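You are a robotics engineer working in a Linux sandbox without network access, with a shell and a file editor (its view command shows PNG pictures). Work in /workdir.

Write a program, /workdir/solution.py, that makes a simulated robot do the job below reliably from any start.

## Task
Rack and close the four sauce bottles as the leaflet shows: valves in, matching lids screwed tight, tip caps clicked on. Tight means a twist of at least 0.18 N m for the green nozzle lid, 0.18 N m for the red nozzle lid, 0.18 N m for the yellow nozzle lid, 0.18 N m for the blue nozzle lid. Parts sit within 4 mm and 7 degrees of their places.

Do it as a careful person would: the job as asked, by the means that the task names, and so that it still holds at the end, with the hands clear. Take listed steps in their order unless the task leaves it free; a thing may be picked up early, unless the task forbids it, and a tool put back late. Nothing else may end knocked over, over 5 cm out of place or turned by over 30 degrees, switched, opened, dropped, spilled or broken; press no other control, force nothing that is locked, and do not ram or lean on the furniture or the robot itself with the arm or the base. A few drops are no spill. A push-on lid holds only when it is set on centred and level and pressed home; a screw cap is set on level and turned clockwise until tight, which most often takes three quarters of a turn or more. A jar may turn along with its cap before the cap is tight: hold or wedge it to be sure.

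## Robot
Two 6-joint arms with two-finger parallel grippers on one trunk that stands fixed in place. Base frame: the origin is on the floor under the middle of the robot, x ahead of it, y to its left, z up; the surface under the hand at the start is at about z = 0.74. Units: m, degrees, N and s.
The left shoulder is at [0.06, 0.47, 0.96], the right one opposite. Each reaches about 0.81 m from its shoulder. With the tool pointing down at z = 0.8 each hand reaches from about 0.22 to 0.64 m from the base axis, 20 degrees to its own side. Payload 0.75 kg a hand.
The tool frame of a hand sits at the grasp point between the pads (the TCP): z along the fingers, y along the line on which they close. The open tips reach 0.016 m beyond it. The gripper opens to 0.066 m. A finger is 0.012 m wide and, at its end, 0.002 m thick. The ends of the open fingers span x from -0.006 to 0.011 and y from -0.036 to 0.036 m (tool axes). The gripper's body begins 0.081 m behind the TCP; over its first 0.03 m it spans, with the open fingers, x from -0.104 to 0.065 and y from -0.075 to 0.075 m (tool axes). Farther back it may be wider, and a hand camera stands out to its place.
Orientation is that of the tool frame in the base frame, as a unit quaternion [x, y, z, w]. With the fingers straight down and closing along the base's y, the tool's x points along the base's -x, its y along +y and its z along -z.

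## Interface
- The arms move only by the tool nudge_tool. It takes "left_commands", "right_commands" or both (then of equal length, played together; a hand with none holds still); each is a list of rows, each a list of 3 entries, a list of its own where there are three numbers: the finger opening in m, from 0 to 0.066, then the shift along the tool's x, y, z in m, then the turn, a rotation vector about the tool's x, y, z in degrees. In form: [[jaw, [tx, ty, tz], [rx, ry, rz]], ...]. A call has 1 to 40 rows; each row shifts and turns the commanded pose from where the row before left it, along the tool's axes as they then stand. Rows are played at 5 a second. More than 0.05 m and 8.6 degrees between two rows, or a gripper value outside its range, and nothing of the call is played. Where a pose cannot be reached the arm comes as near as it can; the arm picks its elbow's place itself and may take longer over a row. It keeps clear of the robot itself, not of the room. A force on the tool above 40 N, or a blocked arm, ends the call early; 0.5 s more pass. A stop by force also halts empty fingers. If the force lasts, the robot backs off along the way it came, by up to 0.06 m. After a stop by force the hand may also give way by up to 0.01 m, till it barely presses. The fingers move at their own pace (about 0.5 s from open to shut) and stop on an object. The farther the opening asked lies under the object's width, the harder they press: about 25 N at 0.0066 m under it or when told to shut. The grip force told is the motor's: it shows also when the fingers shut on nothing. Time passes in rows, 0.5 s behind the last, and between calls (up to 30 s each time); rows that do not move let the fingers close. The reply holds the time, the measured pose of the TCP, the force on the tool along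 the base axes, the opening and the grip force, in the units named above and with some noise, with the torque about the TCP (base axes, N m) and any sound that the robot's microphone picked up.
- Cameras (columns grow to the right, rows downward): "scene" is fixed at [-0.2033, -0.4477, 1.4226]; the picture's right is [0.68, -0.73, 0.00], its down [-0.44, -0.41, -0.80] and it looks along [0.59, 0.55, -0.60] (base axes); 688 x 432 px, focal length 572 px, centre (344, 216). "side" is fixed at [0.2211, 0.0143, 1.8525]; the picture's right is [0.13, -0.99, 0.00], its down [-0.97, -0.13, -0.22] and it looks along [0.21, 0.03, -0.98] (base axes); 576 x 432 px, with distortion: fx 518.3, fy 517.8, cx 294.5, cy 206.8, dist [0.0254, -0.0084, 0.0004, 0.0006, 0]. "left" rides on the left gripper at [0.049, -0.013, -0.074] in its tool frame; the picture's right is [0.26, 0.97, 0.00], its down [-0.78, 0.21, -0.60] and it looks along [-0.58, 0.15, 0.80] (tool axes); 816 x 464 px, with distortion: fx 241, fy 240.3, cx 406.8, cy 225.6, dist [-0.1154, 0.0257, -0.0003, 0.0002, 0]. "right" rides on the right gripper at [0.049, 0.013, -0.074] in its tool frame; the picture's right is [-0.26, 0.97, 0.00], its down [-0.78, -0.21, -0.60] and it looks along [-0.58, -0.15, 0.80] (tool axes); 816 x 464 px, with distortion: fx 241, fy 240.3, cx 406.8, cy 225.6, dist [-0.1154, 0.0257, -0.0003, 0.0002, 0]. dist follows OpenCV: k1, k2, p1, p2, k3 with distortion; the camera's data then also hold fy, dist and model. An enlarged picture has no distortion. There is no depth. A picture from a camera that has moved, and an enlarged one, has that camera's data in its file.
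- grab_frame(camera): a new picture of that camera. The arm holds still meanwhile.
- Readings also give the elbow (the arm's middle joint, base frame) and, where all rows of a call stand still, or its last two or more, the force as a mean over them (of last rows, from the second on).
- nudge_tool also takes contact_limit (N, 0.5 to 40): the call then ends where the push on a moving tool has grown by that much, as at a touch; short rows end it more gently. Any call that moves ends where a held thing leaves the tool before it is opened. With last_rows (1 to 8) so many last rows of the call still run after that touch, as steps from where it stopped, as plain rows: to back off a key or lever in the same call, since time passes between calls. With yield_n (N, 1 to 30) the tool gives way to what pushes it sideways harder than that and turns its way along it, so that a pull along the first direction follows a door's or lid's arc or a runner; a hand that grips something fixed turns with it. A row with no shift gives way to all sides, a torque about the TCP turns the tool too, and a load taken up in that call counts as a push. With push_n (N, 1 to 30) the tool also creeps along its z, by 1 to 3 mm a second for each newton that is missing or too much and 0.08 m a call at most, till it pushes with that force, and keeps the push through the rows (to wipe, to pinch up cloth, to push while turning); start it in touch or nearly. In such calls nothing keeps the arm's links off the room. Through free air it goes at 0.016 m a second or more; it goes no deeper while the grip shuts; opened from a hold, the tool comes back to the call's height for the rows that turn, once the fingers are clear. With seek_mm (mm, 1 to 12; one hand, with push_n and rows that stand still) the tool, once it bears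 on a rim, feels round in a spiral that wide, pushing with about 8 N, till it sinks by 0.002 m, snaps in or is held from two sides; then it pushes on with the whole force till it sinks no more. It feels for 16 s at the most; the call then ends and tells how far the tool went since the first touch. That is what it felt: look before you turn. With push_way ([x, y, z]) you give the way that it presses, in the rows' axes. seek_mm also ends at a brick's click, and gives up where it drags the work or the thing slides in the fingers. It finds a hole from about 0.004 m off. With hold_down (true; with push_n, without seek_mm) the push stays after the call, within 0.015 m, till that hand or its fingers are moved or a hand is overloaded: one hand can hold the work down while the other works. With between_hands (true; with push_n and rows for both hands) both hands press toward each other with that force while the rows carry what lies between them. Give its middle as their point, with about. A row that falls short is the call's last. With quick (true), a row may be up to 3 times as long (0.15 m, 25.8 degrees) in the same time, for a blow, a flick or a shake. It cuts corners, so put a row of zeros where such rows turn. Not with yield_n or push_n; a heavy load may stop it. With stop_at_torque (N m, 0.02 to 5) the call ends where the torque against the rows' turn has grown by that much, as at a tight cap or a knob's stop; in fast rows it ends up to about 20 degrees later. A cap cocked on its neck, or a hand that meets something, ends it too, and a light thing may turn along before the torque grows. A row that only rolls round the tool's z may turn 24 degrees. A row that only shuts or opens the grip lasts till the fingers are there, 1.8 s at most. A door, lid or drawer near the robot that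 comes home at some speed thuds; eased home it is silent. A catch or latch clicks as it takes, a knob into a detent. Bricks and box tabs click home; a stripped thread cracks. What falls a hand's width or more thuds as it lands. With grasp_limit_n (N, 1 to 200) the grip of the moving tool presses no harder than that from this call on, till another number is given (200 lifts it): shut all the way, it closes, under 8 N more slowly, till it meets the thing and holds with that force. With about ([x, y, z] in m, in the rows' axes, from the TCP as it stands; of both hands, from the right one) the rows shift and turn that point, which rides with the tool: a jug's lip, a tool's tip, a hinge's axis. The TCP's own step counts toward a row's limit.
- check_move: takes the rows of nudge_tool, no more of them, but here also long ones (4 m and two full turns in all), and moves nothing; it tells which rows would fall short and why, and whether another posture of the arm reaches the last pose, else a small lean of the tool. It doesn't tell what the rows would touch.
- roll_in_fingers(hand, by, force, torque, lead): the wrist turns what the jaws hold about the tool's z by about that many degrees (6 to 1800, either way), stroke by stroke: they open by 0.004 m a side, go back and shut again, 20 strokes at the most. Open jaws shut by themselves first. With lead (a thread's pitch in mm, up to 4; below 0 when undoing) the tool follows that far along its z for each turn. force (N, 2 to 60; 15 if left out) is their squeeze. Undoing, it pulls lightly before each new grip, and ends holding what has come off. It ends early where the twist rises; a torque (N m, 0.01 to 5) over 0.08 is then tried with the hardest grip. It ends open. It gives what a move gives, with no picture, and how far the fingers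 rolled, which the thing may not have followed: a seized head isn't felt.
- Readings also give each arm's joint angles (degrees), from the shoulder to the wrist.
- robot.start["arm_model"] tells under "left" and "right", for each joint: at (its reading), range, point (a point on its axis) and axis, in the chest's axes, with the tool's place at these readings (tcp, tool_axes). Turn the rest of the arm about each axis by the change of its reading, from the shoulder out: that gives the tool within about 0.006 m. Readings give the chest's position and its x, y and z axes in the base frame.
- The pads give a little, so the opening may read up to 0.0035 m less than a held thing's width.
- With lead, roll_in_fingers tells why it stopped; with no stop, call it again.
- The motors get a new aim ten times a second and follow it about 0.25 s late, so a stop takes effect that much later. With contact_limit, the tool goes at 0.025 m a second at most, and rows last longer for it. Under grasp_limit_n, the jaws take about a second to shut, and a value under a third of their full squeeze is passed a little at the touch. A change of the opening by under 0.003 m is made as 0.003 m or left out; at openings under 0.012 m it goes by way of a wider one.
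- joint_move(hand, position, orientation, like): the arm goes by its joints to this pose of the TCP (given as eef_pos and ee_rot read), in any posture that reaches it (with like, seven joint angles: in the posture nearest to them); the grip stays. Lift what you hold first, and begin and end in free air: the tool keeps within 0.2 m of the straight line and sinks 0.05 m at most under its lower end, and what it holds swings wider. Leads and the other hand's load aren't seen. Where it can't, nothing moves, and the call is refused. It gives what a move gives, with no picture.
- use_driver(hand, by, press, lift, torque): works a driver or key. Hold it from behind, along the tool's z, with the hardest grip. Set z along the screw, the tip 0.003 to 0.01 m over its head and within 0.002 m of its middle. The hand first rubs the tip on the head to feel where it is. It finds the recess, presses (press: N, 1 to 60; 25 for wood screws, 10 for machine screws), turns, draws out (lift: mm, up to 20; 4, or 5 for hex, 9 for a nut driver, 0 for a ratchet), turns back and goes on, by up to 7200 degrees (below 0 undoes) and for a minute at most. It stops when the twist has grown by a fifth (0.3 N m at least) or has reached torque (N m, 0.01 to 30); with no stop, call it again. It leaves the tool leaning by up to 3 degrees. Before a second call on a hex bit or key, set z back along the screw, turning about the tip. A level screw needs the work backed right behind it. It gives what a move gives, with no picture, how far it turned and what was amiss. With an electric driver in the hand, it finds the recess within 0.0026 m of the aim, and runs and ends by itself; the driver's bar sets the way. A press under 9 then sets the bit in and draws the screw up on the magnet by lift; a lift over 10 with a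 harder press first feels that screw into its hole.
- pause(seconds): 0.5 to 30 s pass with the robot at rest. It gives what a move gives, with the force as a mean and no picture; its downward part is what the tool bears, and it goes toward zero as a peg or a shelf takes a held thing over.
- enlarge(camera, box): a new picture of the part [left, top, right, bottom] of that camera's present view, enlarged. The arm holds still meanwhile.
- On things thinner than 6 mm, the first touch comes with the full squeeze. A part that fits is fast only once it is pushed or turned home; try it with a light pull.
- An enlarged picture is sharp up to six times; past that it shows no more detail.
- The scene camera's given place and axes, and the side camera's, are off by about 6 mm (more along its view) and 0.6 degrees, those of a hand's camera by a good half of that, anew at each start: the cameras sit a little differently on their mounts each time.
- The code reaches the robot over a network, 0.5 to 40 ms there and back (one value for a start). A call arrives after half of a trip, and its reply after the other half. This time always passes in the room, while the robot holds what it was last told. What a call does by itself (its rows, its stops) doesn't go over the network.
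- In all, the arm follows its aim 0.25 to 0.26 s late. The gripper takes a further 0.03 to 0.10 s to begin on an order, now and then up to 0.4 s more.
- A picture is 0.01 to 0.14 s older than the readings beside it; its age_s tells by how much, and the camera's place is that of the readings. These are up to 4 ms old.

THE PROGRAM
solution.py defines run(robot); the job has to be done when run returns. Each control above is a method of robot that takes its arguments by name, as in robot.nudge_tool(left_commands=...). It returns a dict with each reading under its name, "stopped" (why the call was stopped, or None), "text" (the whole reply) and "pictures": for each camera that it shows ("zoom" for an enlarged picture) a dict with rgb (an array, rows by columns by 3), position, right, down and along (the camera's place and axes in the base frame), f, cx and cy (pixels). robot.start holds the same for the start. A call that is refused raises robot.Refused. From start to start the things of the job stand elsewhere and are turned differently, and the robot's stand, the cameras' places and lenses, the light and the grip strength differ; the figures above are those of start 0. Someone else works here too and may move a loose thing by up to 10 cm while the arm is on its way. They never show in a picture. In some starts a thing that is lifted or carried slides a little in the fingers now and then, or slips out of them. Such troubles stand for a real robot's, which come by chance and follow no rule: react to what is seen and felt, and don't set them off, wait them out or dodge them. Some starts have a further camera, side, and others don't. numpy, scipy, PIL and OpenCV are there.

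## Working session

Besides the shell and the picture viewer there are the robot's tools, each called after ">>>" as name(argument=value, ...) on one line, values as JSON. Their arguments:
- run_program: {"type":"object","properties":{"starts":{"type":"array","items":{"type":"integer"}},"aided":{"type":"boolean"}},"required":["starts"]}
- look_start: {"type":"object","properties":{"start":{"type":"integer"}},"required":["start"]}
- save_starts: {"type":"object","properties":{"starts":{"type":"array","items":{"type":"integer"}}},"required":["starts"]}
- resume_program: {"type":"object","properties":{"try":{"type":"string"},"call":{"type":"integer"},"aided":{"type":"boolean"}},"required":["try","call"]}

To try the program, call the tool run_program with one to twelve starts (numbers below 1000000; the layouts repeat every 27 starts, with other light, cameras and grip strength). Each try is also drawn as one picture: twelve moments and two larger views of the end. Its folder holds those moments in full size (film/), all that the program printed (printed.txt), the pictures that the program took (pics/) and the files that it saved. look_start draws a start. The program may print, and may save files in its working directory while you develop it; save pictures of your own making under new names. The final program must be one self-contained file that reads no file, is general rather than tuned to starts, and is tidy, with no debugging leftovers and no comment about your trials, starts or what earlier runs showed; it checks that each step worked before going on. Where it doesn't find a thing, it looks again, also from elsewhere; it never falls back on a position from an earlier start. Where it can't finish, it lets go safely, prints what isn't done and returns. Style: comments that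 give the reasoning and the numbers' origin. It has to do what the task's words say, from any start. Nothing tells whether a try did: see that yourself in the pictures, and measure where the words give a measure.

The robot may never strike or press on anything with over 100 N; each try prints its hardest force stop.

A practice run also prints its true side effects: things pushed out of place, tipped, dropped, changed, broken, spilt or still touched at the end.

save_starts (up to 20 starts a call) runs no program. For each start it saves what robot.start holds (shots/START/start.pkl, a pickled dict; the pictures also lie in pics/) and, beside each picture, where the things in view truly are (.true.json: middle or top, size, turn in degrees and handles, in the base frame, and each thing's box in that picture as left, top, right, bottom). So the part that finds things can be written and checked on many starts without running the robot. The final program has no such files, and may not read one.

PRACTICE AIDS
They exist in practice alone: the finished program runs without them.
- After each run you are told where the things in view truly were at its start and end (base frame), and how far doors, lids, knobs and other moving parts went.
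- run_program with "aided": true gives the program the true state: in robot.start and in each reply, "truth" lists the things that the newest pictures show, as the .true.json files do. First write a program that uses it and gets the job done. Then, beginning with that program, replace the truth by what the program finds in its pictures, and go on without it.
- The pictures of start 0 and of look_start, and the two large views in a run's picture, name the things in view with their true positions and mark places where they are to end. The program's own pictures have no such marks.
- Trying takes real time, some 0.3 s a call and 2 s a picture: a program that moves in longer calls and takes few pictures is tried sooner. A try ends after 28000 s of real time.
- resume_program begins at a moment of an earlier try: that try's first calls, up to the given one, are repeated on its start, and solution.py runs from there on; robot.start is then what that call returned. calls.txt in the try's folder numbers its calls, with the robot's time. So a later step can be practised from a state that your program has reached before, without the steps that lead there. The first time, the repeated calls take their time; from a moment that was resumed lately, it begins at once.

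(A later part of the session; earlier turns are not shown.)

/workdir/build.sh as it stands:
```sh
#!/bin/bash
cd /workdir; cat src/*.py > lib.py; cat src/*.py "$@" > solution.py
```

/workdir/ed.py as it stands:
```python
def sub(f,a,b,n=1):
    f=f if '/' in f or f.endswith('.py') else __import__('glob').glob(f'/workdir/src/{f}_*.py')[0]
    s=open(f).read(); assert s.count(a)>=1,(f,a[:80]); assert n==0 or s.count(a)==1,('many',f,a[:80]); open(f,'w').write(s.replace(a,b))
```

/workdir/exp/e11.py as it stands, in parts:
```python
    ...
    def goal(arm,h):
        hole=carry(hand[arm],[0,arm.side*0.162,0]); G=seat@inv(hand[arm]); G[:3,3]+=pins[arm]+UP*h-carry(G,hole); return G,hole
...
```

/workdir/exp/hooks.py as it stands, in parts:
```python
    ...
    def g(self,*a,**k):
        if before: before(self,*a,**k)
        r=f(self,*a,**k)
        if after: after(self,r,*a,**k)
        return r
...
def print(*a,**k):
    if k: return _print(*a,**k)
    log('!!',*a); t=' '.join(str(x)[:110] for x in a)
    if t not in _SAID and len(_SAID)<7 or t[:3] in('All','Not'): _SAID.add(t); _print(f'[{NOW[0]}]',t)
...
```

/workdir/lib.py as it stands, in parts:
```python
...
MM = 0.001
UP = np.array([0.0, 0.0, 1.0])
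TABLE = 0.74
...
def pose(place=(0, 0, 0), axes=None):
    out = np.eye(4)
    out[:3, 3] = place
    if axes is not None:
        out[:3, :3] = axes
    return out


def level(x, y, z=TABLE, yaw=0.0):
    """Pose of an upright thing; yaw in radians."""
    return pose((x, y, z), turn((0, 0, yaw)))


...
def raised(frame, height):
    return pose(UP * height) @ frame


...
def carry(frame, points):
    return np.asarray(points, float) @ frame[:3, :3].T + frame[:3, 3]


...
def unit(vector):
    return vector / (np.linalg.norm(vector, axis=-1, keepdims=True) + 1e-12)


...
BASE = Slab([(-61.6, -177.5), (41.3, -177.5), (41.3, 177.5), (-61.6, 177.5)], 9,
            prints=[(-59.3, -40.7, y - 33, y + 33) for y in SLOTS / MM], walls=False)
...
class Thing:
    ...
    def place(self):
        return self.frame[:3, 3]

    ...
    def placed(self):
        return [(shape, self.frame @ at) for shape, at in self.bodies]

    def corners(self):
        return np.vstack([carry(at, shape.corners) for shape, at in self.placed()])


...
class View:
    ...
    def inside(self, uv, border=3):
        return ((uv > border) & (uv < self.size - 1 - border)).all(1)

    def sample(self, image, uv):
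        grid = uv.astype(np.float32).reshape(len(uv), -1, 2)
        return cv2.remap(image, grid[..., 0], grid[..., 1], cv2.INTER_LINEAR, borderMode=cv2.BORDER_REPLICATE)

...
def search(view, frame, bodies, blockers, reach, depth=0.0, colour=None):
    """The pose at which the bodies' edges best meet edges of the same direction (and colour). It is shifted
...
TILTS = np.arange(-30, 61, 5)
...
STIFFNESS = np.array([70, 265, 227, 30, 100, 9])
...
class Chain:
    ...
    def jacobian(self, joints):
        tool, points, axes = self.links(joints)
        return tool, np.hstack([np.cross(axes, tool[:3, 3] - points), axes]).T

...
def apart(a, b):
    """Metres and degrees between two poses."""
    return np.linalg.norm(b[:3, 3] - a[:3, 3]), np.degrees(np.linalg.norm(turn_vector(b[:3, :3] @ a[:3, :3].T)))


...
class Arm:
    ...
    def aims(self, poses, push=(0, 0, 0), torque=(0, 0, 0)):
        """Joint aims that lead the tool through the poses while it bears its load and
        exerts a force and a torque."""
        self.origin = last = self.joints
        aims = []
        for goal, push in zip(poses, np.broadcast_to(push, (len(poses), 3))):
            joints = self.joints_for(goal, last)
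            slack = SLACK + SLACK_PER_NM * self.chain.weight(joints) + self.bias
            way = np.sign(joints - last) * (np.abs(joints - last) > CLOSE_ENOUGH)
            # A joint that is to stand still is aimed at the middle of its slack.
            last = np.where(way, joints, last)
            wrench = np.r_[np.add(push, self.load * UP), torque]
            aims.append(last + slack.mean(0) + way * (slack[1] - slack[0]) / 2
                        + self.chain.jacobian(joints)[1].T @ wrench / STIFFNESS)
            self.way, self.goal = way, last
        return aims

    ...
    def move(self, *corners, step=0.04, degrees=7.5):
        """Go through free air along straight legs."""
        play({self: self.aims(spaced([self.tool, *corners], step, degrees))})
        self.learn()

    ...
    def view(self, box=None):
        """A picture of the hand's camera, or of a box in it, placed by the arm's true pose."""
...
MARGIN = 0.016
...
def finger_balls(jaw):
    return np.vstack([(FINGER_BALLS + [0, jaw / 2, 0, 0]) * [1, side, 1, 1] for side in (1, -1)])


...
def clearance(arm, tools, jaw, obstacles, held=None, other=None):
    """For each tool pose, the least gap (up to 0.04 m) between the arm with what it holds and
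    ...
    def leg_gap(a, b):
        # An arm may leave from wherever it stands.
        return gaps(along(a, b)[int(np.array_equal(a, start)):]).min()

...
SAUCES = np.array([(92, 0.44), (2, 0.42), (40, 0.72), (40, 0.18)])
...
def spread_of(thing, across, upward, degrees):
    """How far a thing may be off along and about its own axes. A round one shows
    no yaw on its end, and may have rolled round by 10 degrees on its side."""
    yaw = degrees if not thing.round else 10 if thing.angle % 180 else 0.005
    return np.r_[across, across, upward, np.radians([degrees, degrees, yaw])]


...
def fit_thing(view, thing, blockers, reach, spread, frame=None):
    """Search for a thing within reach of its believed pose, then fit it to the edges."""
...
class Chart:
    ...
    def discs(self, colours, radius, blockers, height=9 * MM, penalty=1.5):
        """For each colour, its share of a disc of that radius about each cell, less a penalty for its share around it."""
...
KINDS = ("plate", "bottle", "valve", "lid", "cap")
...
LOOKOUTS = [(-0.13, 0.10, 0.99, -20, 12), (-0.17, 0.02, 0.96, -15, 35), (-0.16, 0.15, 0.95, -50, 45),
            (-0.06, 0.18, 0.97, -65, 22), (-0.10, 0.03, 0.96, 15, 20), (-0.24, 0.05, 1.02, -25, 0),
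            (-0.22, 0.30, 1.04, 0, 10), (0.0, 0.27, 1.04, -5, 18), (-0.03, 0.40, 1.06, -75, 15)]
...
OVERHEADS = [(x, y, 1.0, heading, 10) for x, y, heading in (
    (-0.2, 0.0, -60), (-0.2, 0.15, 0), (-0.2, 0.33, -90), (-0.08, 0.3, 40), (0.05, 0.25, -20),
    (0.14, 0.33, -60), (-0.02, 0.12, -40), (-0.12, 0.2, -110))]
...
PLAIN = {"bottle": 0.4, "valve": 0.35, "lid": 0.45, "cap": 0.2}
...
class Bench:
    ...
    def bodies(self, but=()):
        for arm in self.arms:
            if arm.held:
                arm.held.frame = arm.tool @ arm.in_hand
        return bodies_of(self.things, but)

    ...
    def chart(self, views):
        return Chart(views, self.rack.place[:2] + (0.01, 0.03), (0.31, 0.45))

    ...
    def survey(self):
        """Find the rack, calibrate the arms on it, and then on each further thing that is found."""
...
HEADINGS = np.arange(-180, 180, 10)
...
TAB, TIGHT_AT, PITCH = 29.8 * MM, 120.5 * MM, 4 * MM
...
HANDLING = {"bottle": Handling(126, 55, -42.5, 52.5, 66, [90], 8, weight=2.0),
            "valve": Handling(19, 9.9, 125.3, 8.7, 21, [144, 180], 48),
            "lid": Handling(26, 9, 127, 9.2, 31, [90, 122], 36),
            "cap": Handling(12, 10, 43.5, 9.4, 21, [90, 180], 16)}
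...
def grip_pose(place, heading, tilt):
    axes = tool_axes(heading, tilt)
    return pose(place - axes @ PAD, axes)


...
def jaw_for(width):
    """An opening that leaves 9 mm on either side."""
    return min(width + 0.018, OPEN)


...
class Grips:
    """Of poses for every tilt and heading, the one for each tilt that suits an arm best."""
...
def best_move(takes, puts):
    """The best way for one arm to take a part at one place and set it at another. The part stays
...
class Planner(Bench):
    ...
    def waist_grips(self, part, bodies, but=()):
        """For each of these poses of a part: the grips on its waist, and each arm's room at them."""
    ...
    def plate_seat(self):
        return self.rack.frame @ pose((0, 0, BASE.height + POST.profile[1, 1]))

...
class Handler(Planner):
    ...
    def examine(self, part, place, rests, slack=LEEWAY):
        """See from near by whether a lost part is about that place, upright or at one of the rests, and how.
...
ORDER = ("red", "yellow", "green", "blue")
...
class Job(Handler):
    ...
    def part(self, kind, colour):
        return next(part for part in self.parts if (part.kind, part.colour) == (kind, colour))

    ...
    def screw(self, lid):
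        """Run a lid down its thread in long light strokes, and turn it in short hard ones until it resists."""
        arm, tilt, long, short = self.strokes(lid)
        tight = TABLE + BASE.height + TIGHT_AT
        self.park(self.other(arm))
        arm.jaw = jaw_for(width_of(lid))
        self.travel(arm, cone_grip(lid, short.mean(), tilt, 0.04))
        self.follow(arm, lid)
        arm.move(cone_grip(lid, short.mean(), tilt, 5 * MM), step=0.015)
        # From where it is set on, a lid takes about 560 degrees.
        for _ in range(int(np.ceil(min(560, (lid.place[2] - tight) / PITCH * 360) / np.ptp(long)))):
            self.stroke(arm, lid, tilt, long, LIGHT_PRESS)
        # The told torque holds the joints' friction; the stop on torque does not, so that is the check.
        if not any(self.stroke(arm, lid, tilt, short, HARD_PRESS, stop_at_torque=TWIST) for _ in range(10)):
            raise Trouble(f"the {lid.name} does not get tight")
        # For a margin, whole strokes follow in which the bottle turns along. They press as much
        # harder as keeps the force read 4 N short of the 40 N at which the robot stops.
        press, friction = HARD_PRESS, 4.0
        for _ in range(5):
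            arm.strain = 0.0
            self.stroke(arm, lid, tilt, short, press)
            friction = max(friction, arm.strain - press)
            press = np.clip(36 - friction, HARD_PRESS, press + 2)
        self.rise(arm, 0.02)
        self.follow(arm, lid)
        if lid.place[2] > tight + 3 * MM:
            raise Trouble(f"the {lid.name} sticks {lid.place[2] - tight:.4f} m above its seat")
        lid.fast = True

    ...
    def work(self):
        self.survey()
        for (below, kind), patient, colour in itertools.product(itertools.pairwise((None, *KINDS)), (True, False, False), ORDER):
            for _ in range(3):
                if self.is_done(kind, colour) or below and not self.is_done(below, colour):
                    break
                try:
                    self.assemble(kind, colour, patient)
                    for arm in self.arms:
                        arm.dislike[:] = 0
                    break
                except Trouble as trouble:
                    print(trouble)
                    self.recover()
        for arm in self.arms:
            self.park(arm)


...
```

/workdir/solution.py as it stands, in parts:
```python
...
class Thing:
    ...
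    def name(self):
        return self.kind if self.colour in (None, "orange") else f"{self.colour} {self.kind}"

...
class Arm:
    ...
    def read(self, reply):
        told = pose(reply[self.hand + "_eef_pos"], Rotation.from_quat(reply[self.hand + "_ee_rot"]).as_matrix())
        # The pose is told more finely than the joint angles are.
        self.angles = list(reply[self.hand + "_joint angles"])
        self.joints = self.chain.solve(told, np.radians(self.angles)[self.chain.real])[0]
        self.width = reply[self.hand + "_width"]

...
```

```bash
cd /workdir && export OMP_NUM_THREADS=1 && ./build.sh && python3 - <<'E'
import ast,re,collections
src=open('solution.py').read()
tree=ast.parse(src)
names=collections.Counter()
for n in ast.walk(tree):
    if isinstance(n,ast.Name) and isinstance(n.ctx,ast.Load): names[n.id]+=1
    if isinstance(n,ast.Attribute) and isinstance(n.ctx,ast.Load): names[n.attr]+=1
for n in ast.walk(tree):
    if isinstance(n,(ast.FunctionDef,ast.ClassDef)) and not names[n.name] and not n.name.startswith('__'): print('unused def',n.name,n.lineno)
    if isinstance(n,(ast.Import,ast.ImportFrom)):
        for a in n.names:
            if not names[(a.asname or a.name)]: print('unused import',a.name)
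    if isinstance(n,ast.Name) and isinstance(n.ctx,ast.Store) and not names[n.id] and n.id!='_': print('unused name',n.id,n.lineno)
    if isinstance(n,ast.Attribute) and isinstance(n.ctx,ast.Store) and not names[n.attr]: print('unused attr',n.attr,n.lineno)
for f in ast.walk(tree):
    if isinstance(f,ast.FunctionDef):
        loads={n.id for n in ast.walk(f) if isinstance(n,ast.Name) and isinstance(n.ctx,ast.Load)}
        for a in f.args.args:
            if a.arg not in loads and a.arg!='self': print('unused arg',f.name,a.arg)
        for n in ast.walk(f):
            if isinstance(n,ast.Name) and isinstance(n.ctx,ast.Store) and n.id not in loads and n.id!='_': print('unused local',f.name,n.id)
L=src.split('\n')
print(len(L), collections.Counter(min(len(l)//5*5,200) for l in L if len(l)>115))
for i,l in enumerate(L):
    if len(l)>125: print(i+1,len(l),l[:60])
E
grep -n "torque=" src/*.py; grep -n -i -E "trial|start [0-9]|run [0-9]|earlier|debug" solution.py; cat exp/hooks.py | head -120
```

```text
unused def run 2482
unused arg edges eye
2492 Counter({115: 26, 120: 26, 125: 11, 130: 2})
986 131     poses[:, :3, :3] = Rotation.from_rotvec(np.outer(shares,
1113 127     guess.frame = search(view, guess.frame, guess.bodies, bl
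1123 129     fits = [fit_thing(views[k], thing, blockers, 3 * MM, spr
1468 126             for colour, votes in chart.discs({part.colour fo
1484 128         return sorted((entry for entry in found if entry[1] 
1677 129             room[open_yet] = np.minimum(room[open_yet], clea
1800 129         poses, room = self.waist_grips(part, np.array([part.
1836 132             gaps = functools.partial(clearance, move.arm, ja
1847 126         return raised(self.plate.frame, over[2, 3] - self.pl
2082 126 OFFERS = [np.zeros(3)] * 2 + [1.6 * MM * np.array([np.cos(a)
2466 129         for (below, kind), patient, colour in itertools.prod
src/d_arm.py:151:    def aims(self, poses, push=(0, 0, 0), torque=(0, 0, 0)):
src/i_job.py:539:        if not any(self.stroke(arm, lid, tilt, short, HARD_PRESS, stop_at_torque=TWIST) for _ in range(10)):


# ---- dev hooks: logging and checkpoints from outside
def _mm(v): return np.round(np.asarray(v)*1000,1).tolist()
def _wrap(cls,name,before=None,after=None):
    f=getattr(cls,name)
    def g(self,*a,**k):
        if before: before(self,*a,**k)
        r=f(self,*a,**k)
        if after: after(self,r,*a,**k)
        return r
    setattr(cls,name,g)
_print=print
def print(*a,**k):
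    if k: return _print(*a,**k)
    log('!!',*a); t=' '.join(str(x)[:110] for x in a)
    if t not in _SAID and len(_SAID)<7 or t[:3] in('All','Not'): _SAID.add(t); _print(f'[{NOW[0]}]',t)
_SAID=set()
_fit_thing=fit_thing; _LAST=[None]; SHOTS=True
def fit_thing(view,thing,blockers,*a,**k):
    r=_fit_thing(view,thing,blockers,*a,**k); _LAST[0]=(view,blockers,r); return r
def _look_after(self,fit,arm,thing,reach,spread,points=None,view=None,frame=None):
    log('  look',arm.hand[0],thing.name,'held' if arm.held is thing else '',round(fit.share,2),fit.count,(untwist(inv(thing.frame if frame is None else frame)@fit.frame)*np.repeat([1000,57.3],3)).round(1))
    if SHOTS: shot(_LAST[0][0],thing,fit,_LAST[0][1])
_wrap(Bench,'look',None,_look_after)
def _gone_before(self,view,part): _LAST[0]=None
def _gone_after(self,r,view,part):
    if _LAST[0] is not None or r: log('  gone?',part.name,r,_LAST[0] and (round(_LAST[0][2].share,2),_LAST[0][2].count))
_wrap(Bench,'gone',_gone_before,_gone_after)
_wrap(Bench,'detect',None,lambda s,r,chart,kind: r and log('detect',[(p.name,_mm(p.place[:2])) for p in r]))
_wrap(Bench,'candidates',None,lambda s,r,chart,votes,like,count: log('  cand',like.name,[(round(a,2),round(b,2)) for a,b,c in r]))
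_wrap(Job,'seek',lambda s,kind: s.lost() and log('SEEK',kind,[(p.name,s.sought[p]) for p in s.lost()]))
_wrap(Job,'fetch',lambda s,p,m: log('FETCH',p.name,_mm(p.place),'angle',p.angle,m.arm.hand,'tilt',round(tilt_of(m.take)),round(tilt_of(m.put)),'h',round(np.degrees(yaw_of(m.take))),round(np.degrees(yaw_of(m.put))),'room',_mm(m.room),'to',_mm(carry(m.put,PAD))))
_wrap(Job,'grasp',None,lambda s,r,p,m: log('  grasped w',_mm(m.arm.width),'sq',m.arm.squeeze,'pad-part',_mm(carry(m.arm.tool,PAD)-p.place)))
_wrap(Job,'lower',lambda s,arm,g,**k: log('  lower from',_mm(foot(arm)-g[:3,3])),lambda s,r,arm,g,**k: log('  lowered',_mm(foot(arm)-g[:3,3]),arm.force))
_wrap(Job,'insert',None,lambda s,r,arm,*a: log('  inserted',_mm(foot(arm)-r),'lean',round(lean(arm.tool@arm.in_hand),1)))
_wrap(Job,'locate',None,lambda s,r,arm,p,*a: log('  stands',p.name,_mm(p.place)))
_wrap(Job,'click',None,lambda s,r,arm: log('  click',r,arm.force))
_wrap(Job,'strokes',None,lambda s,r,lid: log('STROKES',lid.name,r[0].hand,*r[1:]))
_wrap(Job,'swing',None,lambda s,r,arm,lid,tilt,h,lift=0,press=0,**k: press and log('  stroke',press,'gauge' if k else 'full',r,'M',arm.moment[2],'F',round(np.linalg.norm(arm.force)),'z',_mm(lid.place[2])))
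def _read_after(s,r,reply): s.squeeze=reply[s.hand+'_gripper_force']; s.force=np.array(reply[s.hand+'_contact_force']); s.moment=np.array(reply[s.hand+'_moment'])
_wrap(Arm,'read',None,_read_after); Arm.strain=0.0
_wrap(Job,'examine',lambda s,p,place,rests,*a: log('EXAMINE',p.name,_mm(place),rests),lambda s,r,p,place,rests,*a: log('  examined',r,p.angle,_mm(p.place),round(np.degrees(yaw_of(p.frame)))))
_wrap(Job,'stand_up',lambda s,p: log('STAND UP',p.name,p.angle))
_wrap(Job,'relocate',lambda s,p,m: log('RELOCATE',p.name))
_match=match
def match(view,guess,blockers,reach,*a):
    r=_match(view,guess,blockers,reach,*a)
    if reach<0.005:
        log('   match',guess.angle,round(np.degrees(yaw_of(guess.frame))),_mm(guess.place),round(r,2),_LAST[0][2].count)
        if r>_BEST.get(NOW[0],-1): _BEST[NOW[0]]=r; shot(view,guess,_LAST[0][2],blockers)
    return r
_BEST={}
_wrap(Job,'hang_plate',None,lambda s,r,*a: log('hang',r))
_wrap(Job,'plate_grips',None,lambda s,r,but=(): but or log('  plate room',_mm(r[0])))
_wrap(Job,'recover',lambda s: log('RECOVER'))
def _assemble_before(s,kind,colour,patient):
    if CHECKPOINTS and s.robot.n-s.__dict__.get('ck',-99)>20: s.ck=s.robot.n; s.sightings=[]; checkpoint(s,kind+colour)
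    log('=====',kind,colour,'cpu',round(_tm.process_time()),'real',round(_tm.time()-s.robot.t0))
CHECKPOINTS=True
_wrap(Job,'assemble',_assemble_before)
_settle=Arm.settle
def _settle2(self,goal,point=(0,0,0),*a,**k):
    n=NOW[0]; _settle(self,goal,point,*a,**k); log('  settle',NOW[0]-n,_mm(carry(self.tool,point)-carry(goal,point)))
Arm.settle=_settle2
_survey=Bench.survey
Bench.survey=lambda s: None if s.leaflet else _survey(s)
_run=run
def run(robot):
    global JOB
    job=resume(robot) if robot.start['clock']>1 else None
    if job is None: R=Logged(robot); job=Job(R); job.robot=R
    JOB=job; Job.__new__=lambda c,*a: job if a else object.__new__(c); Job.__init__=lambda *a: None
    try: _run(job.robot)
    except Exception: _print(_tb.format_exc()[-900:]); log(_tb.format_exc())
    log('END cpu',round(_tm.process_time()),'real',round(_tm.time()-job.robot.t0))
```

```bash
cd /workdir && awk 'length($0)>120 {print FILENAME":"FNR": "$0}' src/*.py
```

```text
src/b_shapes.py:213:     [(16, -1.3, 8.7, 0, 2.3), (-40, -23, 19, 6, 25)], [(-36, -24, 21, 5, 29), (-50, -30, 27, 6, 31), (-80, -30, 27, 6, 31)])]
src/e_plan.py:88:         near = near[np.maximum(corners.min(0) - points[near], points[near] - corners.max(0)).max(1) < radii[near] + 0.04]
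src/e_plan.py:106:     poses[:, :3, :3] = Rotation.from_rotvec(np.outer(shares, vector - 2 * np.pi * long_way * unit(vector))).as_matrix() @ a[:3, :3]
src/e_plan.py:128:     if leg_gap(start, goal) > min(MARGIN, np.abs(end_gaps).min() - 2 * MM) and (not low or apart(start, goal)[0] < 0.12):
src/e_plan.py:135:     places = np.vstack([ends[:, :3, 3], start[:3, 3] + np.outer(np.arange(1, 8) * cell[2], UP), goal[:3, 3] + steps * cell])
src/f_scene.py:6: ARM_SPREAD = np.r_[np.radians([1, 1.5, 1.5, 3, 3, 3, 0.01, 0.2, 0.3, 0.7, 1, 0.01]), [6 * MM] * 3, np.radians([0.5] * 3)]
src/f_scene.py:44:                     frame = level(*middle, np.arctan2(-way[0], way[1])) @ pose((-BASE.prints[0, :2].mean(), 0, -BASE.height))
src/f_scene.py:59:     """Fit a guess at how a part rests at that height, which may be off by reach along the table; gives how well it does."""
src/f_scene.py:60:     guess.frame = search(view, guess.frame, guess.bodies, blockers, reach, 0, None if guess.kind == "bottle" else guess.colour)
src/f_scene.py:70:     fits = [fit_thing(views[k], thing, blockers, 3 * MM, spread_of(thing, 2 * MM, 2 * MM, 0.5)) for k in np.argsort(counts)[-3:]]
src/f_scene.py:145:         free = view.sample(free.reshape(coarse.shape[:2]).astype(np.float32), (uv.reshape(len(self.xs), -1, 2) - 2.5) / 6)
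src/f_scene.py:146:         weight = (view.eye[2, 3] - TABLE - height) ** 2 / ((points - view.eye[:3, 3]) ** 2).sum(1) ** 2 * view.inside(uv)
src/f_scene.py:171:         """For each colour, its share of a disc of that radius about each cell, less a penalty for its share around it."""
src/f_scene.py:239:     return np.abs(np.median(tint.real) + 1j * np.median(tint.imag) - SAUCES[:, 1] * np.exp(1j * np.radians(SAUCES[:, 0])))
src/g_bench.py:176:             for colour, votes in chart.discs({part.colour for part in wanted}, wanted[0].shape.radius, self.bodies()).items():
src/g_bench.py:189:             taken = [np.linalg.norm((thing.place - place)[:2]) < thing.shape.radius for thing in self.things if thing.round]
src/g_bench.py:192:         return sorted((entry for entry in found if entry[1] > PLAIN[like.kind]), key=lambda entry: -entry[0] * (entry[1] + 0.2))
src/h_work.py:83:     liking = np.array([np.minimum(take.liking, put.liking) + 0.2 * np.maximum(take.liking, put.liking) - take.arm.dislike
src/h_work.py:110:             room[open_yet] = np.minimum(room[open_yet], clearance(arm, raised(poses[open_yet], lift), jaw_for(width), obstacles))
src/h_work.py:116:         return [Grips(arm, poses, np.minimum(room, 0.9 * most + 0.1 * room), width) for arm, room in zip(self.arms, rooms)]
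src/h_work.py:187:             best = max(best, (min(move.room, best_move(there, puts).room) - 2 * MM, move, False), key=lambda way: way[0])
src/h_work.py:222:         fingers, ground = finger_balls(jaw_for(width)), (bodies[0, 2, :3] @ part.shape.corners.T).min() + bodies[0, 2, 3]
src/h_work.py:233:         poses, room = self.waist_grips(part, np.array([part.placed()[0][1] @ level(0, 0, 0, a) for a in np.radians(rolls)]), but)
src/h_work.py:245:         states = np.array(list(itertools.product(np.radians(HEADINGS[::2]), [0, how.rights / 2, how.rights, *how.rests])))
src/h_work.py:269:             gaps = functools.partial(clearance, move.arm, jaw=move.width, obstacles=self.bodies([part]) + self.furniture, held=held)
src/h_work.py:280:         return raised(self.plate.frame, over[2, 3] - self.plate.place[2]), pose((-0.03, 0, 0)) @ over, over, self.plate_seat()
src/h_work.py:289:             choices = np.array([grip_pose(np.array([0, arm.side * 0.164, 0.008]), -90 * arm.side, tilt) for tilt in TILTS])
src/h_work.py:290:             room = self.room(arm, (way[:, None] @ choices).reshape(-1, 4, 4), TAB, 0.03, but).reshape(len(way), -1).min(0)
src/i_job.py:123:                     scores = {guess: [] for angle in (0, *rests) for guess in [g for g in ranked if g.angle == angle][:4]}
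src/i_job.py:151:             if not self.examine(part, np.r_[carry(goal, UP * part.shape.height / 4)[:2], TABLE], HANDLING[part.kind].rests):
src/i_job.py:198: OFFERS = [np.zeros(3)] * 2 + [1.6 * MM * np.array([np.cos(a), np.sin(a), 0]) for a in np.radians([0, 180, 60, 240, 120, 300])]
src/i_job.py:275:         for lookouts, arm in itertools.product((LOOKOUTS, OVERHEADS), sorted(self.arms, key=lambda arm: -arm.side * side)):
src/i_job.py:282:         self.trusted.update({part: place for part, place in before.items() if np.linalg.norm(part.place - place) < 0.01})
src/i_job.py:582:         for (below, kind), patient, colour in itertools.product(itertools.pairwise((None, *KINDS)), (True, False, False), ORDER):
```

```bash
cd /workdir && cp -r src /tmp/src_before && cp lib.py /tmp/lib_before.py && python3 - <<'E'
from ed import sub
sub('b','''    [(16, -1.3, 8.7, 0, 2.3), (-40, -23, 19, 6, 25)], [(-36, -24, 21, 5, 29), (-50, -30, 27, 6, 31), (-80, -30, 27, 6, 31)])]''',
'''    [(16, -1.3, 8.7, 0, 2.3), (-40, -23, 19, 6, 25)],
    [(-36, -24, 21, 5, 29), (-50, -30, 27, 6, 31), (-80, -30, 27, 6, 31)])]''')
sub('e','''        near = near[np.maximum(corners.min(0) - points[near], points[near] - corners.max(0)).max(1) < radii[near] + 0.04]''',
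'''        beyond = np.maximum(corners.min(0) - points[near], points[near] - corners.max(0)).max(1)
        near = near[beyond < radii[near] + 0.04]''')
sub('e','''    poses[:, :3, :3] = Rotation.from_rotvec(np.outer(shares, vector - 2 * np.pi * long_way * unit(vector))).as_matrix() @ a[:3, :3]''',
'''    turns = Rotation.from_rotvec(np.outer(shares, vector - 2 * np.pi * long_way * unit(vector)))
    poses[:, :3, :3] = turns.as_matrix() @ a[:3, :3]''')
sub('e','''    if leg_gap(start, goal) > min(MARGIN, np.abs(end_gaps).min() - 2 * MM) and (not low or apart(start, goal)[0] < 0.12):
        return [goal]''','''    straight = leg_gap(start, goal) > min(MARGIN, np.abs(end_gaps).min() - 2 * MM)
    if straight and (not low or apart(start, goal)[0] < 0.12):
        return [goal]''')
sub('e','''    places = np.vstack([ends[:, :3, 3], start[:3, 3] + np.outer(np.arange(1, 8) * cell[2], UP), goal[:3, 3] + steps * cell])''',
'''    column = start[:3, 3] + np.outer(np.arange(1, 8) * cell[2], UP)
    places = np.vstack([ends[:, :3, 3], column, goal[:3, 3] + steps * cell])''')
sub('f','''ARM_SPREAD = np.r_[np.radians([1, 1.5, 1.5, 3, 3, 3, 0.01, 0.2, 0.3, 0.7, 1, 0.01]), [6 * MM] * 3, np.radians([0.5] * 3)]''',
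'''ARM_SPREAD = np.r_[np.radians([1, 1.5, 1.5, 3, 3, 3]), np.radians([0.01, 0.2, 0.3, 0.7, 1, 0.01]),
                   [6 * MM] * 3, np.radians([0.5] * 3)]''')
sub('f','''                    frame = level(*middle, np.arctan2(-way[0], way[1])) @ pose((-BASE.prints[0, :2].mean(), 0, -BASE.height))''',
'''                    labels = level(*middle, np.arctan2(-way[0], way[1]))
                    frame = labels @ pose((-BASE.prints[0, :2].mean(), 0, -BASE.height))''')
sub('f','''    """Fit a guess at how a part rests at that height, which may be off by reach along the table; gives how well it does."""
    guess.frame = search(view, guess.frame, guess.bodies, blockers, reach, 0, None if guess.kind == "bottle" else guess.colour)''',
'''    """Fit a guess at how a part rests at that height, which may
    be off by reach along the table; gives how well it does."""
    colour = None if guess.kind == "bottle" else guess.colour
    guess.frame = search(view, guess.frame, guess.bodies, blockers, reach, 0, colour)''')
sub('f','''    fits = [fit_thing(views[k], thing, blockers, 3 * MM, spread_of(thing, 2 * MM, 2 * MM, 0.5)) for k in np.argsort(counts)[-3:]]''',
'''    spread = spread_of(thing, 2 * MM, 2 * MM, 0.5)
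    fits = [fit_thing(views[k], thing, blockers, 3 * MM, spread) for k in np.argsort(counts)[-3:]]''')
sub('f','''        free = view.sample(free.reshape(coarse.shape[:2]).astype(np.float32), (uv.reshape(len(self.xs), -1, 2) - 2.5) / 6)
        weight = (view.eye[2, 3] - TABLE - height) ** 2 / ((points - view.eye[:3, 3]) ** 2).sum(1) ** 2 * view.inside(uv)
        return uv.reshape(len(self.xs), -1, 2), (weight.reshape(free.shape) * (free > 0.9)).astype(np.float32)''',
'''        grid = uv.reshape(len(self.xs), -1, 2)
        free = view.sample(free.reshape(coarse.shape[:2]).astype(np.float32), (grid - 2.5) / 6)
        weight = (view.eye[2, 3] - TABLE - height) ** 2 / ((points - view.eye[:3, 3]) ** 2).sum(1) ** 2
        return grid, ((weight * view.inside(uv)).reshape(free.shape) * (free > 0.9)).astype(np.float32)''')
sub('f','''"""For each colour, its share of a disc of that radius about each cell, less a penalty for its share around it."""''',
'''"""Each colour's share of a disc of that radius about each cell, less a penalty for its share around it."""''')
sub('f','''    return np.abs(np.median(tint.real) + 1j * np.median(tint.imag) - SAUCES[:, 1] * np.exp(1j * np.radians(SAUCES[:, 0])))''',
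'''    sauces = SAUCES[:, 1] * np.exp(1j * np.radians(SAUCES[:, 0]))
    return np.abs(np.median(tint.real) + 1j * np.median(tint.imag) - sauces)''')
sub('g','''            for colour, votes in chart.discs({part.colour for part in wanted}, wanted[0].shape.radius, self.bodies()).items():''',
'''            discs = chart.discs({part.colour for part in wanted}, wanted[0].shape.radius, self.bodies())
            for colour, votes in discs.items():''')
sub('g','''            taken = [np.linalg.norm((thing.place - place)[:2]) < thing.shape.radius for thing in self.things if thing.round]''',
'''            taken = [np.linalg.norm((thing.place - place)[:2]) < thing.shape.radius
                     for thing in self.things if thing.round]''')
sub('g','''        return sorted((entry for entry in found if entry[1] > PLAIN[like.kind]), key=lambda entry: -entry[0] * (entry[1] + 0.2))''',
'''        return sorted((entry for entry in found if entry[1] > PLAIN[like.kind]),
                      key=lambda entry: -entry[0] * (entry[1] + 0.2))''')
sub('h','''    liking = np.array([np.minimum(take.liking, put.liking) + 0.2 * np.maximum(take.liking, put.liking) - take.arm.dislike
                       for take, put in zip(takes, puts)]) - 5e-5 * np.abs(TILTS - 20)''',
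'''    liking = np.array([np.minimum(take.liking, put.liking) + 0.2 * np.maximum(take.liking, put.liking)
                       - take.arm.dislike for take, put in zip(takes, puts)]) - 5e-5 * np.abs(TILTS - 20)''')
sub('h','''            room[open_yet] = np.minimum(room[open_yet], clearance(arm, raised(poses[open_yet], lift), jaw_for(width), obstacles))''',
'''            gaps = clearance(arm, raised(poses[open_yet], lift), jaw_for(width), obstacles)
            room[open_yet] = np.minimum(room[open_yet], gaps)''')
sub('h','''        return [Grips(arm, poses, np.minimum(room, 0.9 * most + 0.1 * room), width) for arm, room in zip(self.arms, rooms)]''',
'''        return [Grips(arm, poses, np.minimum(room, 0.9 * most + 0.1 * room), width)
                for arm, room in zip(self.arms, rooms)]''')
sub('h','''            best = max(best, (min(move.room, best_move(there, puts).room) - 2 * MM, move, False), key=lambda way: way[0])''',
'''            room = min(move.room, best_move(there, puts).room) - 2 * MM
            if room > best[0]:
                best = (room, move, False)''')
sub('h','''        fingers, ground = finger_balls(jaw_for(width)), (bodies[0, 2, :3] @ part.shape.corners.T).min() + bodies[0, 2, 3]''',
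'''        fingers, ground = finger_balls(jaw_for(width)), carry(bodies[0], part.shape.corners)[:, 2].min()''')
sub('h','''        poses, room = self.waist_grips(part, np.array([part.placed()[0][1] @ level(0, 0, 0, a) for a in np.radians(rolls)]), but)''',
'''        bodies = np.array([part.placed()[0][1] @ level(0, 0, 0, roll) for roll in np.radians(rolls)])
        poses, room = self.waist_grips(part, bodies, but)''')
sub('h','''        states = np.array(list(itertools.product(np.radians(HEADINGS[::2]), [0, how.rights / 2, how.rights, *how.rests])))''',
'''        angles = [0, how.rights / 2, how.rights, *how.rests]
        states = np.array(list(itertools.product(np.radians(HEADINGS[::2]), angles)))''')
sub('h','''            gaps = functools.partial(clearance, move.arm, jaw=move.width, obstacles=self.bodies([part]) + self.furniture, held=held)''',
'''            gaps = functools.partial(clearance, move.arm, jaw=move.width, held=held,
                                     obstacles=self.bodies([part]) + self.furniture)''')
sub('h','''        return raised(self.plate.frame, over[2, 3] - self.plate.place[2]), pose((-0.03, 0, 0)) @ over, over, self.plate_seat()''',
'''        lifted = raised(self.plate.frame, over[2, 3] - self.plate.place[2])
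        return lifted, pose((-0.03, 0, 0)) @ over, over, self.plate_seat()''')
sub('h','''            choices = np.array([grip_pose(np.array([0, arm.side * 0.164, 0.008]), -90 * arm.side, tilt) for tilt in TILTS])
            room = self.room(arm, (way[:, None] @ choices).reshape(-1, 4, 4), TAB, 0.03, but).reshape(len(way), -1).min(0)''',
'''            tab = np.array([0, arm.side * 0.164, 0.008])
            choices = np.array([grip_pose(tab, -90 * arm.side, tilt) for tilt in TILTS])
            poses = (way[:, None] @ choices).reshape(-1, 4, 4)
            room = self.room(arm, poses, TAB, 0.03, but).reshape(len(way), -1).min(0)''')
sub('i','''                    scores = {guess: [] for angle in (0, *rests) for guess in [g for g in ranked if g.angle == angle][:4]}''',
'''                    scores = {guess: [] for angle in (0, *rests)
                              for guess in [g for g in ranked if g.angle == angle][:4]}''')
sub('i','''            if not self.examine(part, np.r_[carry(goal, UP * part.shape.height / 4)[:2], TABLE], HANDLING[part.kind].rests):''',
'''            place = np.r_[carry(goal, UP * part.shape.height / 4)[:2], TABLE]
            if not self.examine(part, place, HANDLING[part.kind].rests):''')
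sub('i','''OFFERS = [np.zeros(3)] * 2 + [1.6 * MM * np.array([np.cos(a), np.sin(a), 0]) for a in np.radians([0, 180, 60, 240, 120, 300])]''',
'''OFFERS = [np.zeros(3)] * 2 + [1.6 * MM * np.array([np.cos(a), np.sin(a), 0])
                              for a in np.radians([0, 180, 60, 240, 120, 300])]''')
sub('i','''        for lookouts, arm in itertools.product((LOOKOUTS, OVERHEADS), sorted(self.arms, key=lambda arm: -arm.side * side)):''',
'''        arms = sorted(self.arms, key=lambda arm: -arm.side * side)
        for lookouts, arm in itertools.product((LOOKOUTS, OVERHEADS), arms):''')
sub('i','''        self.trusted.update({part: place for part, place in before.items() if np.linalg.norm(part.place - place) < 0.01})''',
'''        self.trusted.update({part: old for part, old in before.items() if np.linalg.norm(part.place - old) < 0.01})''')
sub('i','''        self.survey()
        for (below, kind), patient, colour in itertools.product(itertools.pairwise((None, *KINDS)), (True, False, False), ORDER):''',
'''        """Go through the steps in their order, with three rounds over the slots for each."""
        self.survey()
        steps = itertools.pairwise((None, *KINDS))
        for (below, kind), patient, colour in itertools.product(steps, (True, False, False), ORDER):''')
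sub('d','''    def aims(self, poses, push=(0, 0, 0), torque=(0, 0, 0)):
        """Joint aims that lead the tool through the poses while it bears its load and
        exerts a force and a torque."""''','''    def aims(self, poses, push=(0, 0, 0)):
        """Joint aims that lead the tool through the poses while it bears its load and exerts a force."""''')
sub('d','''            wrench = np.r_[np.add(push, self.load * UP), torque]
            aims.append(last + slack.mean(0) + way * (slack[1] - slack[0]) / 2
                        + self.chain.jacobian(joints)[1].T @ wrench / STIFFNESS)''','''            torques = (push + self.load * UP) @ self.chain.jacobian(joints)[1][:3]
            aims.append(last + slack.mean(0) + way * (slack[1] - slack[0]) / 2 + torques / STIFFNESS)''')
sub('i','''keeps the force read 4 N short of''','''keeps the force read 5 N short of''')
sub('i','''np.clip(36 - friction''','''np.clip(35 - friction''')
E
./build.sh && awk 'length($0)>120 {print FILENAME":"FNR": "$0}' src/*.py; python3 -c "import solution"; export OMP_NUM_THREADS=1; (time python3 ksim.py 0 1 2 3 4 5 6 7 8 9 10 11 12 13) > /tmp/k1.txt 2>&1 & (time python3 ksim.py 14 15 16 17 18 19 20 21 22 23 24 25 26) > /tmp/k2.txt 2>&1; wait; cat /tmp/k1.txt /tmp/k2.txt | cut -c1-200
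```

```text
0 [0.56 0.04] OK cpu 15 calls 607 s 1315 moves 19 low [] tilt [30, 40, 20, 10, 30] l40/110/40 r45/80/40 l25/120/40 r40/115/40  
1 [0.44 0.04] OK cpu 14 calls 573 s 1150 moves 17 low [] tilt [5, 20, 5, -15, 15] l10/120/40 l25/120/40 l5/120/40 r10/120/40  
2 [0.51 0.04] OK cpu 17 calls 603 s 1237 moves 20 low [] tilt [0, 20, 30, 10, 5, 20] l20/120/40 r40/105/40 l10/120/40 r25/120/40  
3 [ 0.46 -0.05] OK cpu 19 calls 592 s 1159 moves 20 low [] tilt [0, 5, 25, 40, 20, 10] r25/120/40 r10/120/40 l15/120/40 r5/120/40  
4 [0.57 0.04] OK cpu 21 calls 644 s 1312 moves 21 low [] tilt [20, 30, 35, 20, 5, 30] l40/115/40 r45/55/40 l25/120/40 r40/95/40  
5 [0.46 0.09] OK cpu 21 calls 587 s 1159 moves 19 low [] tilt [-5, 0, 15, 10, 25] l5/120/40 l15/120/40 l5/120/40 r25/120/40  
6 [0.46 0.03] OK cpu 17 calls 561 s 1129 moves 16 low [] tilt [20, 25, 15, 40] l15/120/40 r30/120/40 l5/120/40 r15/120/40  
7 [0.5  0.03] OK cpu 20 calls 576 s 1168 moves 18 low [] tilt [5, 20, 30, 10, 40] l20/120/40 r40/115/40 l10/120/40 r20/120/40  
8 [ 0.46 -0.01] OK cpu 18 calls 584 s 1154 moves 19 low [] tilt [0, 20, 30, 5, 0, 15] l25/120/40 r20/120/40 l10/120/40 r5/120/40  
9 [ 0.46 -0.02] OK cpu 18 calls 568 s 1128 moves 17 low [] tilt [20, 30, 20, 0, 15] l25/120/40 r15/120/40 l10/120/40 r5/120/40  
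10 [ 0.55 -0.12] OK cpu 24 calls 622 s 1277 moves 22 low [] tilt [25, 30, 15, 40, 5, 15] r40/120/40 r20/120/40 l45/75/40 r10/120/40  
11 [0.55 0.05] OK cpu 19 calls 600 s 1279 moves 19 low [] tilt [25, 35, 20, 20, 30] l40/120/40 r45/80/40 l20/120/40 r40/115/40  
12 [0.56 0.09] OK cpu 21 calls 622 s 1283 moves 20 low [] tilt [0, 20, 30, 20, 40] l25/120/40 l35/100/40 l15/120/40 r45/85/40  
13 [0.46 0.02] OK cpu 17 calls 559 s 1133 moves 16 low [] tilt [20, 25, 30, 40] l15/120/40 r25/120/40 l5/120/40 r10/120/40  

real	4m23.609s
user	4m19.201s
sys	0m1.407s
14 [ 0.57 -0.02] OK cpu 19 calls 626 s 1374 moves 22 low [] tilt [35, 15, 30, 25, 20, 20] l45/85/40 r40/100/40 l40/120/40 r25/120/40  
15 [ 0.51 -0.11] OK cpu 17 calls 592 s 1192 moves 20 low [] tilt [20, 15, 15, 30, 5, 15] r25/120/40 r10/120/40 l40/100/40 r5/120/40  
16 [ 0.61 -0.01] OK cpu 18 calls 670 s 1455 moves 22 low [] tilt [45, 20, 40, 35, 10, 30] l50/65/40 r45/70/40 l45/95/40 r40/105/40  
17 [ 0.56 -0.03] OK cpu 18 calls 634 s 1338 moves 22 low [] tilt [40, 15, 30, 30, 10, 20] l45/75/40 r40/105/40 l40/115/40 r25/120/40  
18 [0.5  0.03] OK cpu 18 calls 578 s 1193 moves 18 low [] tilt [20, 30, 5, 15, 15] l25/120/40 r40/120/40 l10/120/40 r20/120/40  
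19 [ 0.52 -0.06] OK cpu 19 calls 591 s 1213 moves 19 low [] tilt [35, 25, 15, 25, 0, 15] r40/110/40 r20/120/40 l35/120/40 r10/120/40  
20 [ 0.61 -0.01] OK cpu 22 calls 751 s 1589 moves 25 low [('green cap', 2.5), ('yellow lid', 1.0)] tilt [40, 10, 40, 30, 5, 30] l45/70/40 l40/100/40 r40/95/40 r50/30/30  
21 [0.45 0.1 ] OK cpu 19 calls 578 s 1129 moves 18 low [] tilt [-5, 5, 20, 5, 25] l5/120/40 l15/120/40 l5/120/40 r25/120/40  
22 [0.47 0.08] OK cpu 18 calls 588 s 1196 moves 19 low [] tilt [5, 20, 15, 35] l5/120/40 l20/120/40 l5/120/40 r20/120/40  
23 [0.52 0.02] OK cpu 17 calls 578 s 1229 moves 18 low [] tilt [20, 35, 20, 5, 20] l30/120/40 r40/100/40 l15/120/40 r20/120/40  
24 [0.52 0.04] OK cpu 18 calls 578 s 1228 moves 18 low [] tilt [20, 30, 10, 35, 20] l25/120/40 r45/100/40 l10/120/40 r25/120/40  
25 [ 0.57 -0.01] OK cpu 22 calls 610 s 1352 moves 20 low [] tilt [20, 35, 5, 30, 25, 20] l45/85/40 r40/100/40 l40/120/40 r25/120/40  
26 [0.52 0.03] OK cpu 20 calls 592 s 1258 moves 20 low [] tilt [5, 20, 35, 35, 5, 20] l30/120/40 r40/100/40 l15/120/40 r25/120/40  

real	4m5.635s
user	4m2.320s
sys	0m1.401s
```

```bash
cd /workdir && ./build.sh exp/devwrap.py exp/hooks.py && df -h /workdir | tail -1
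```

```text
/dev/vda        252G  9.2G   72G  12% /
```

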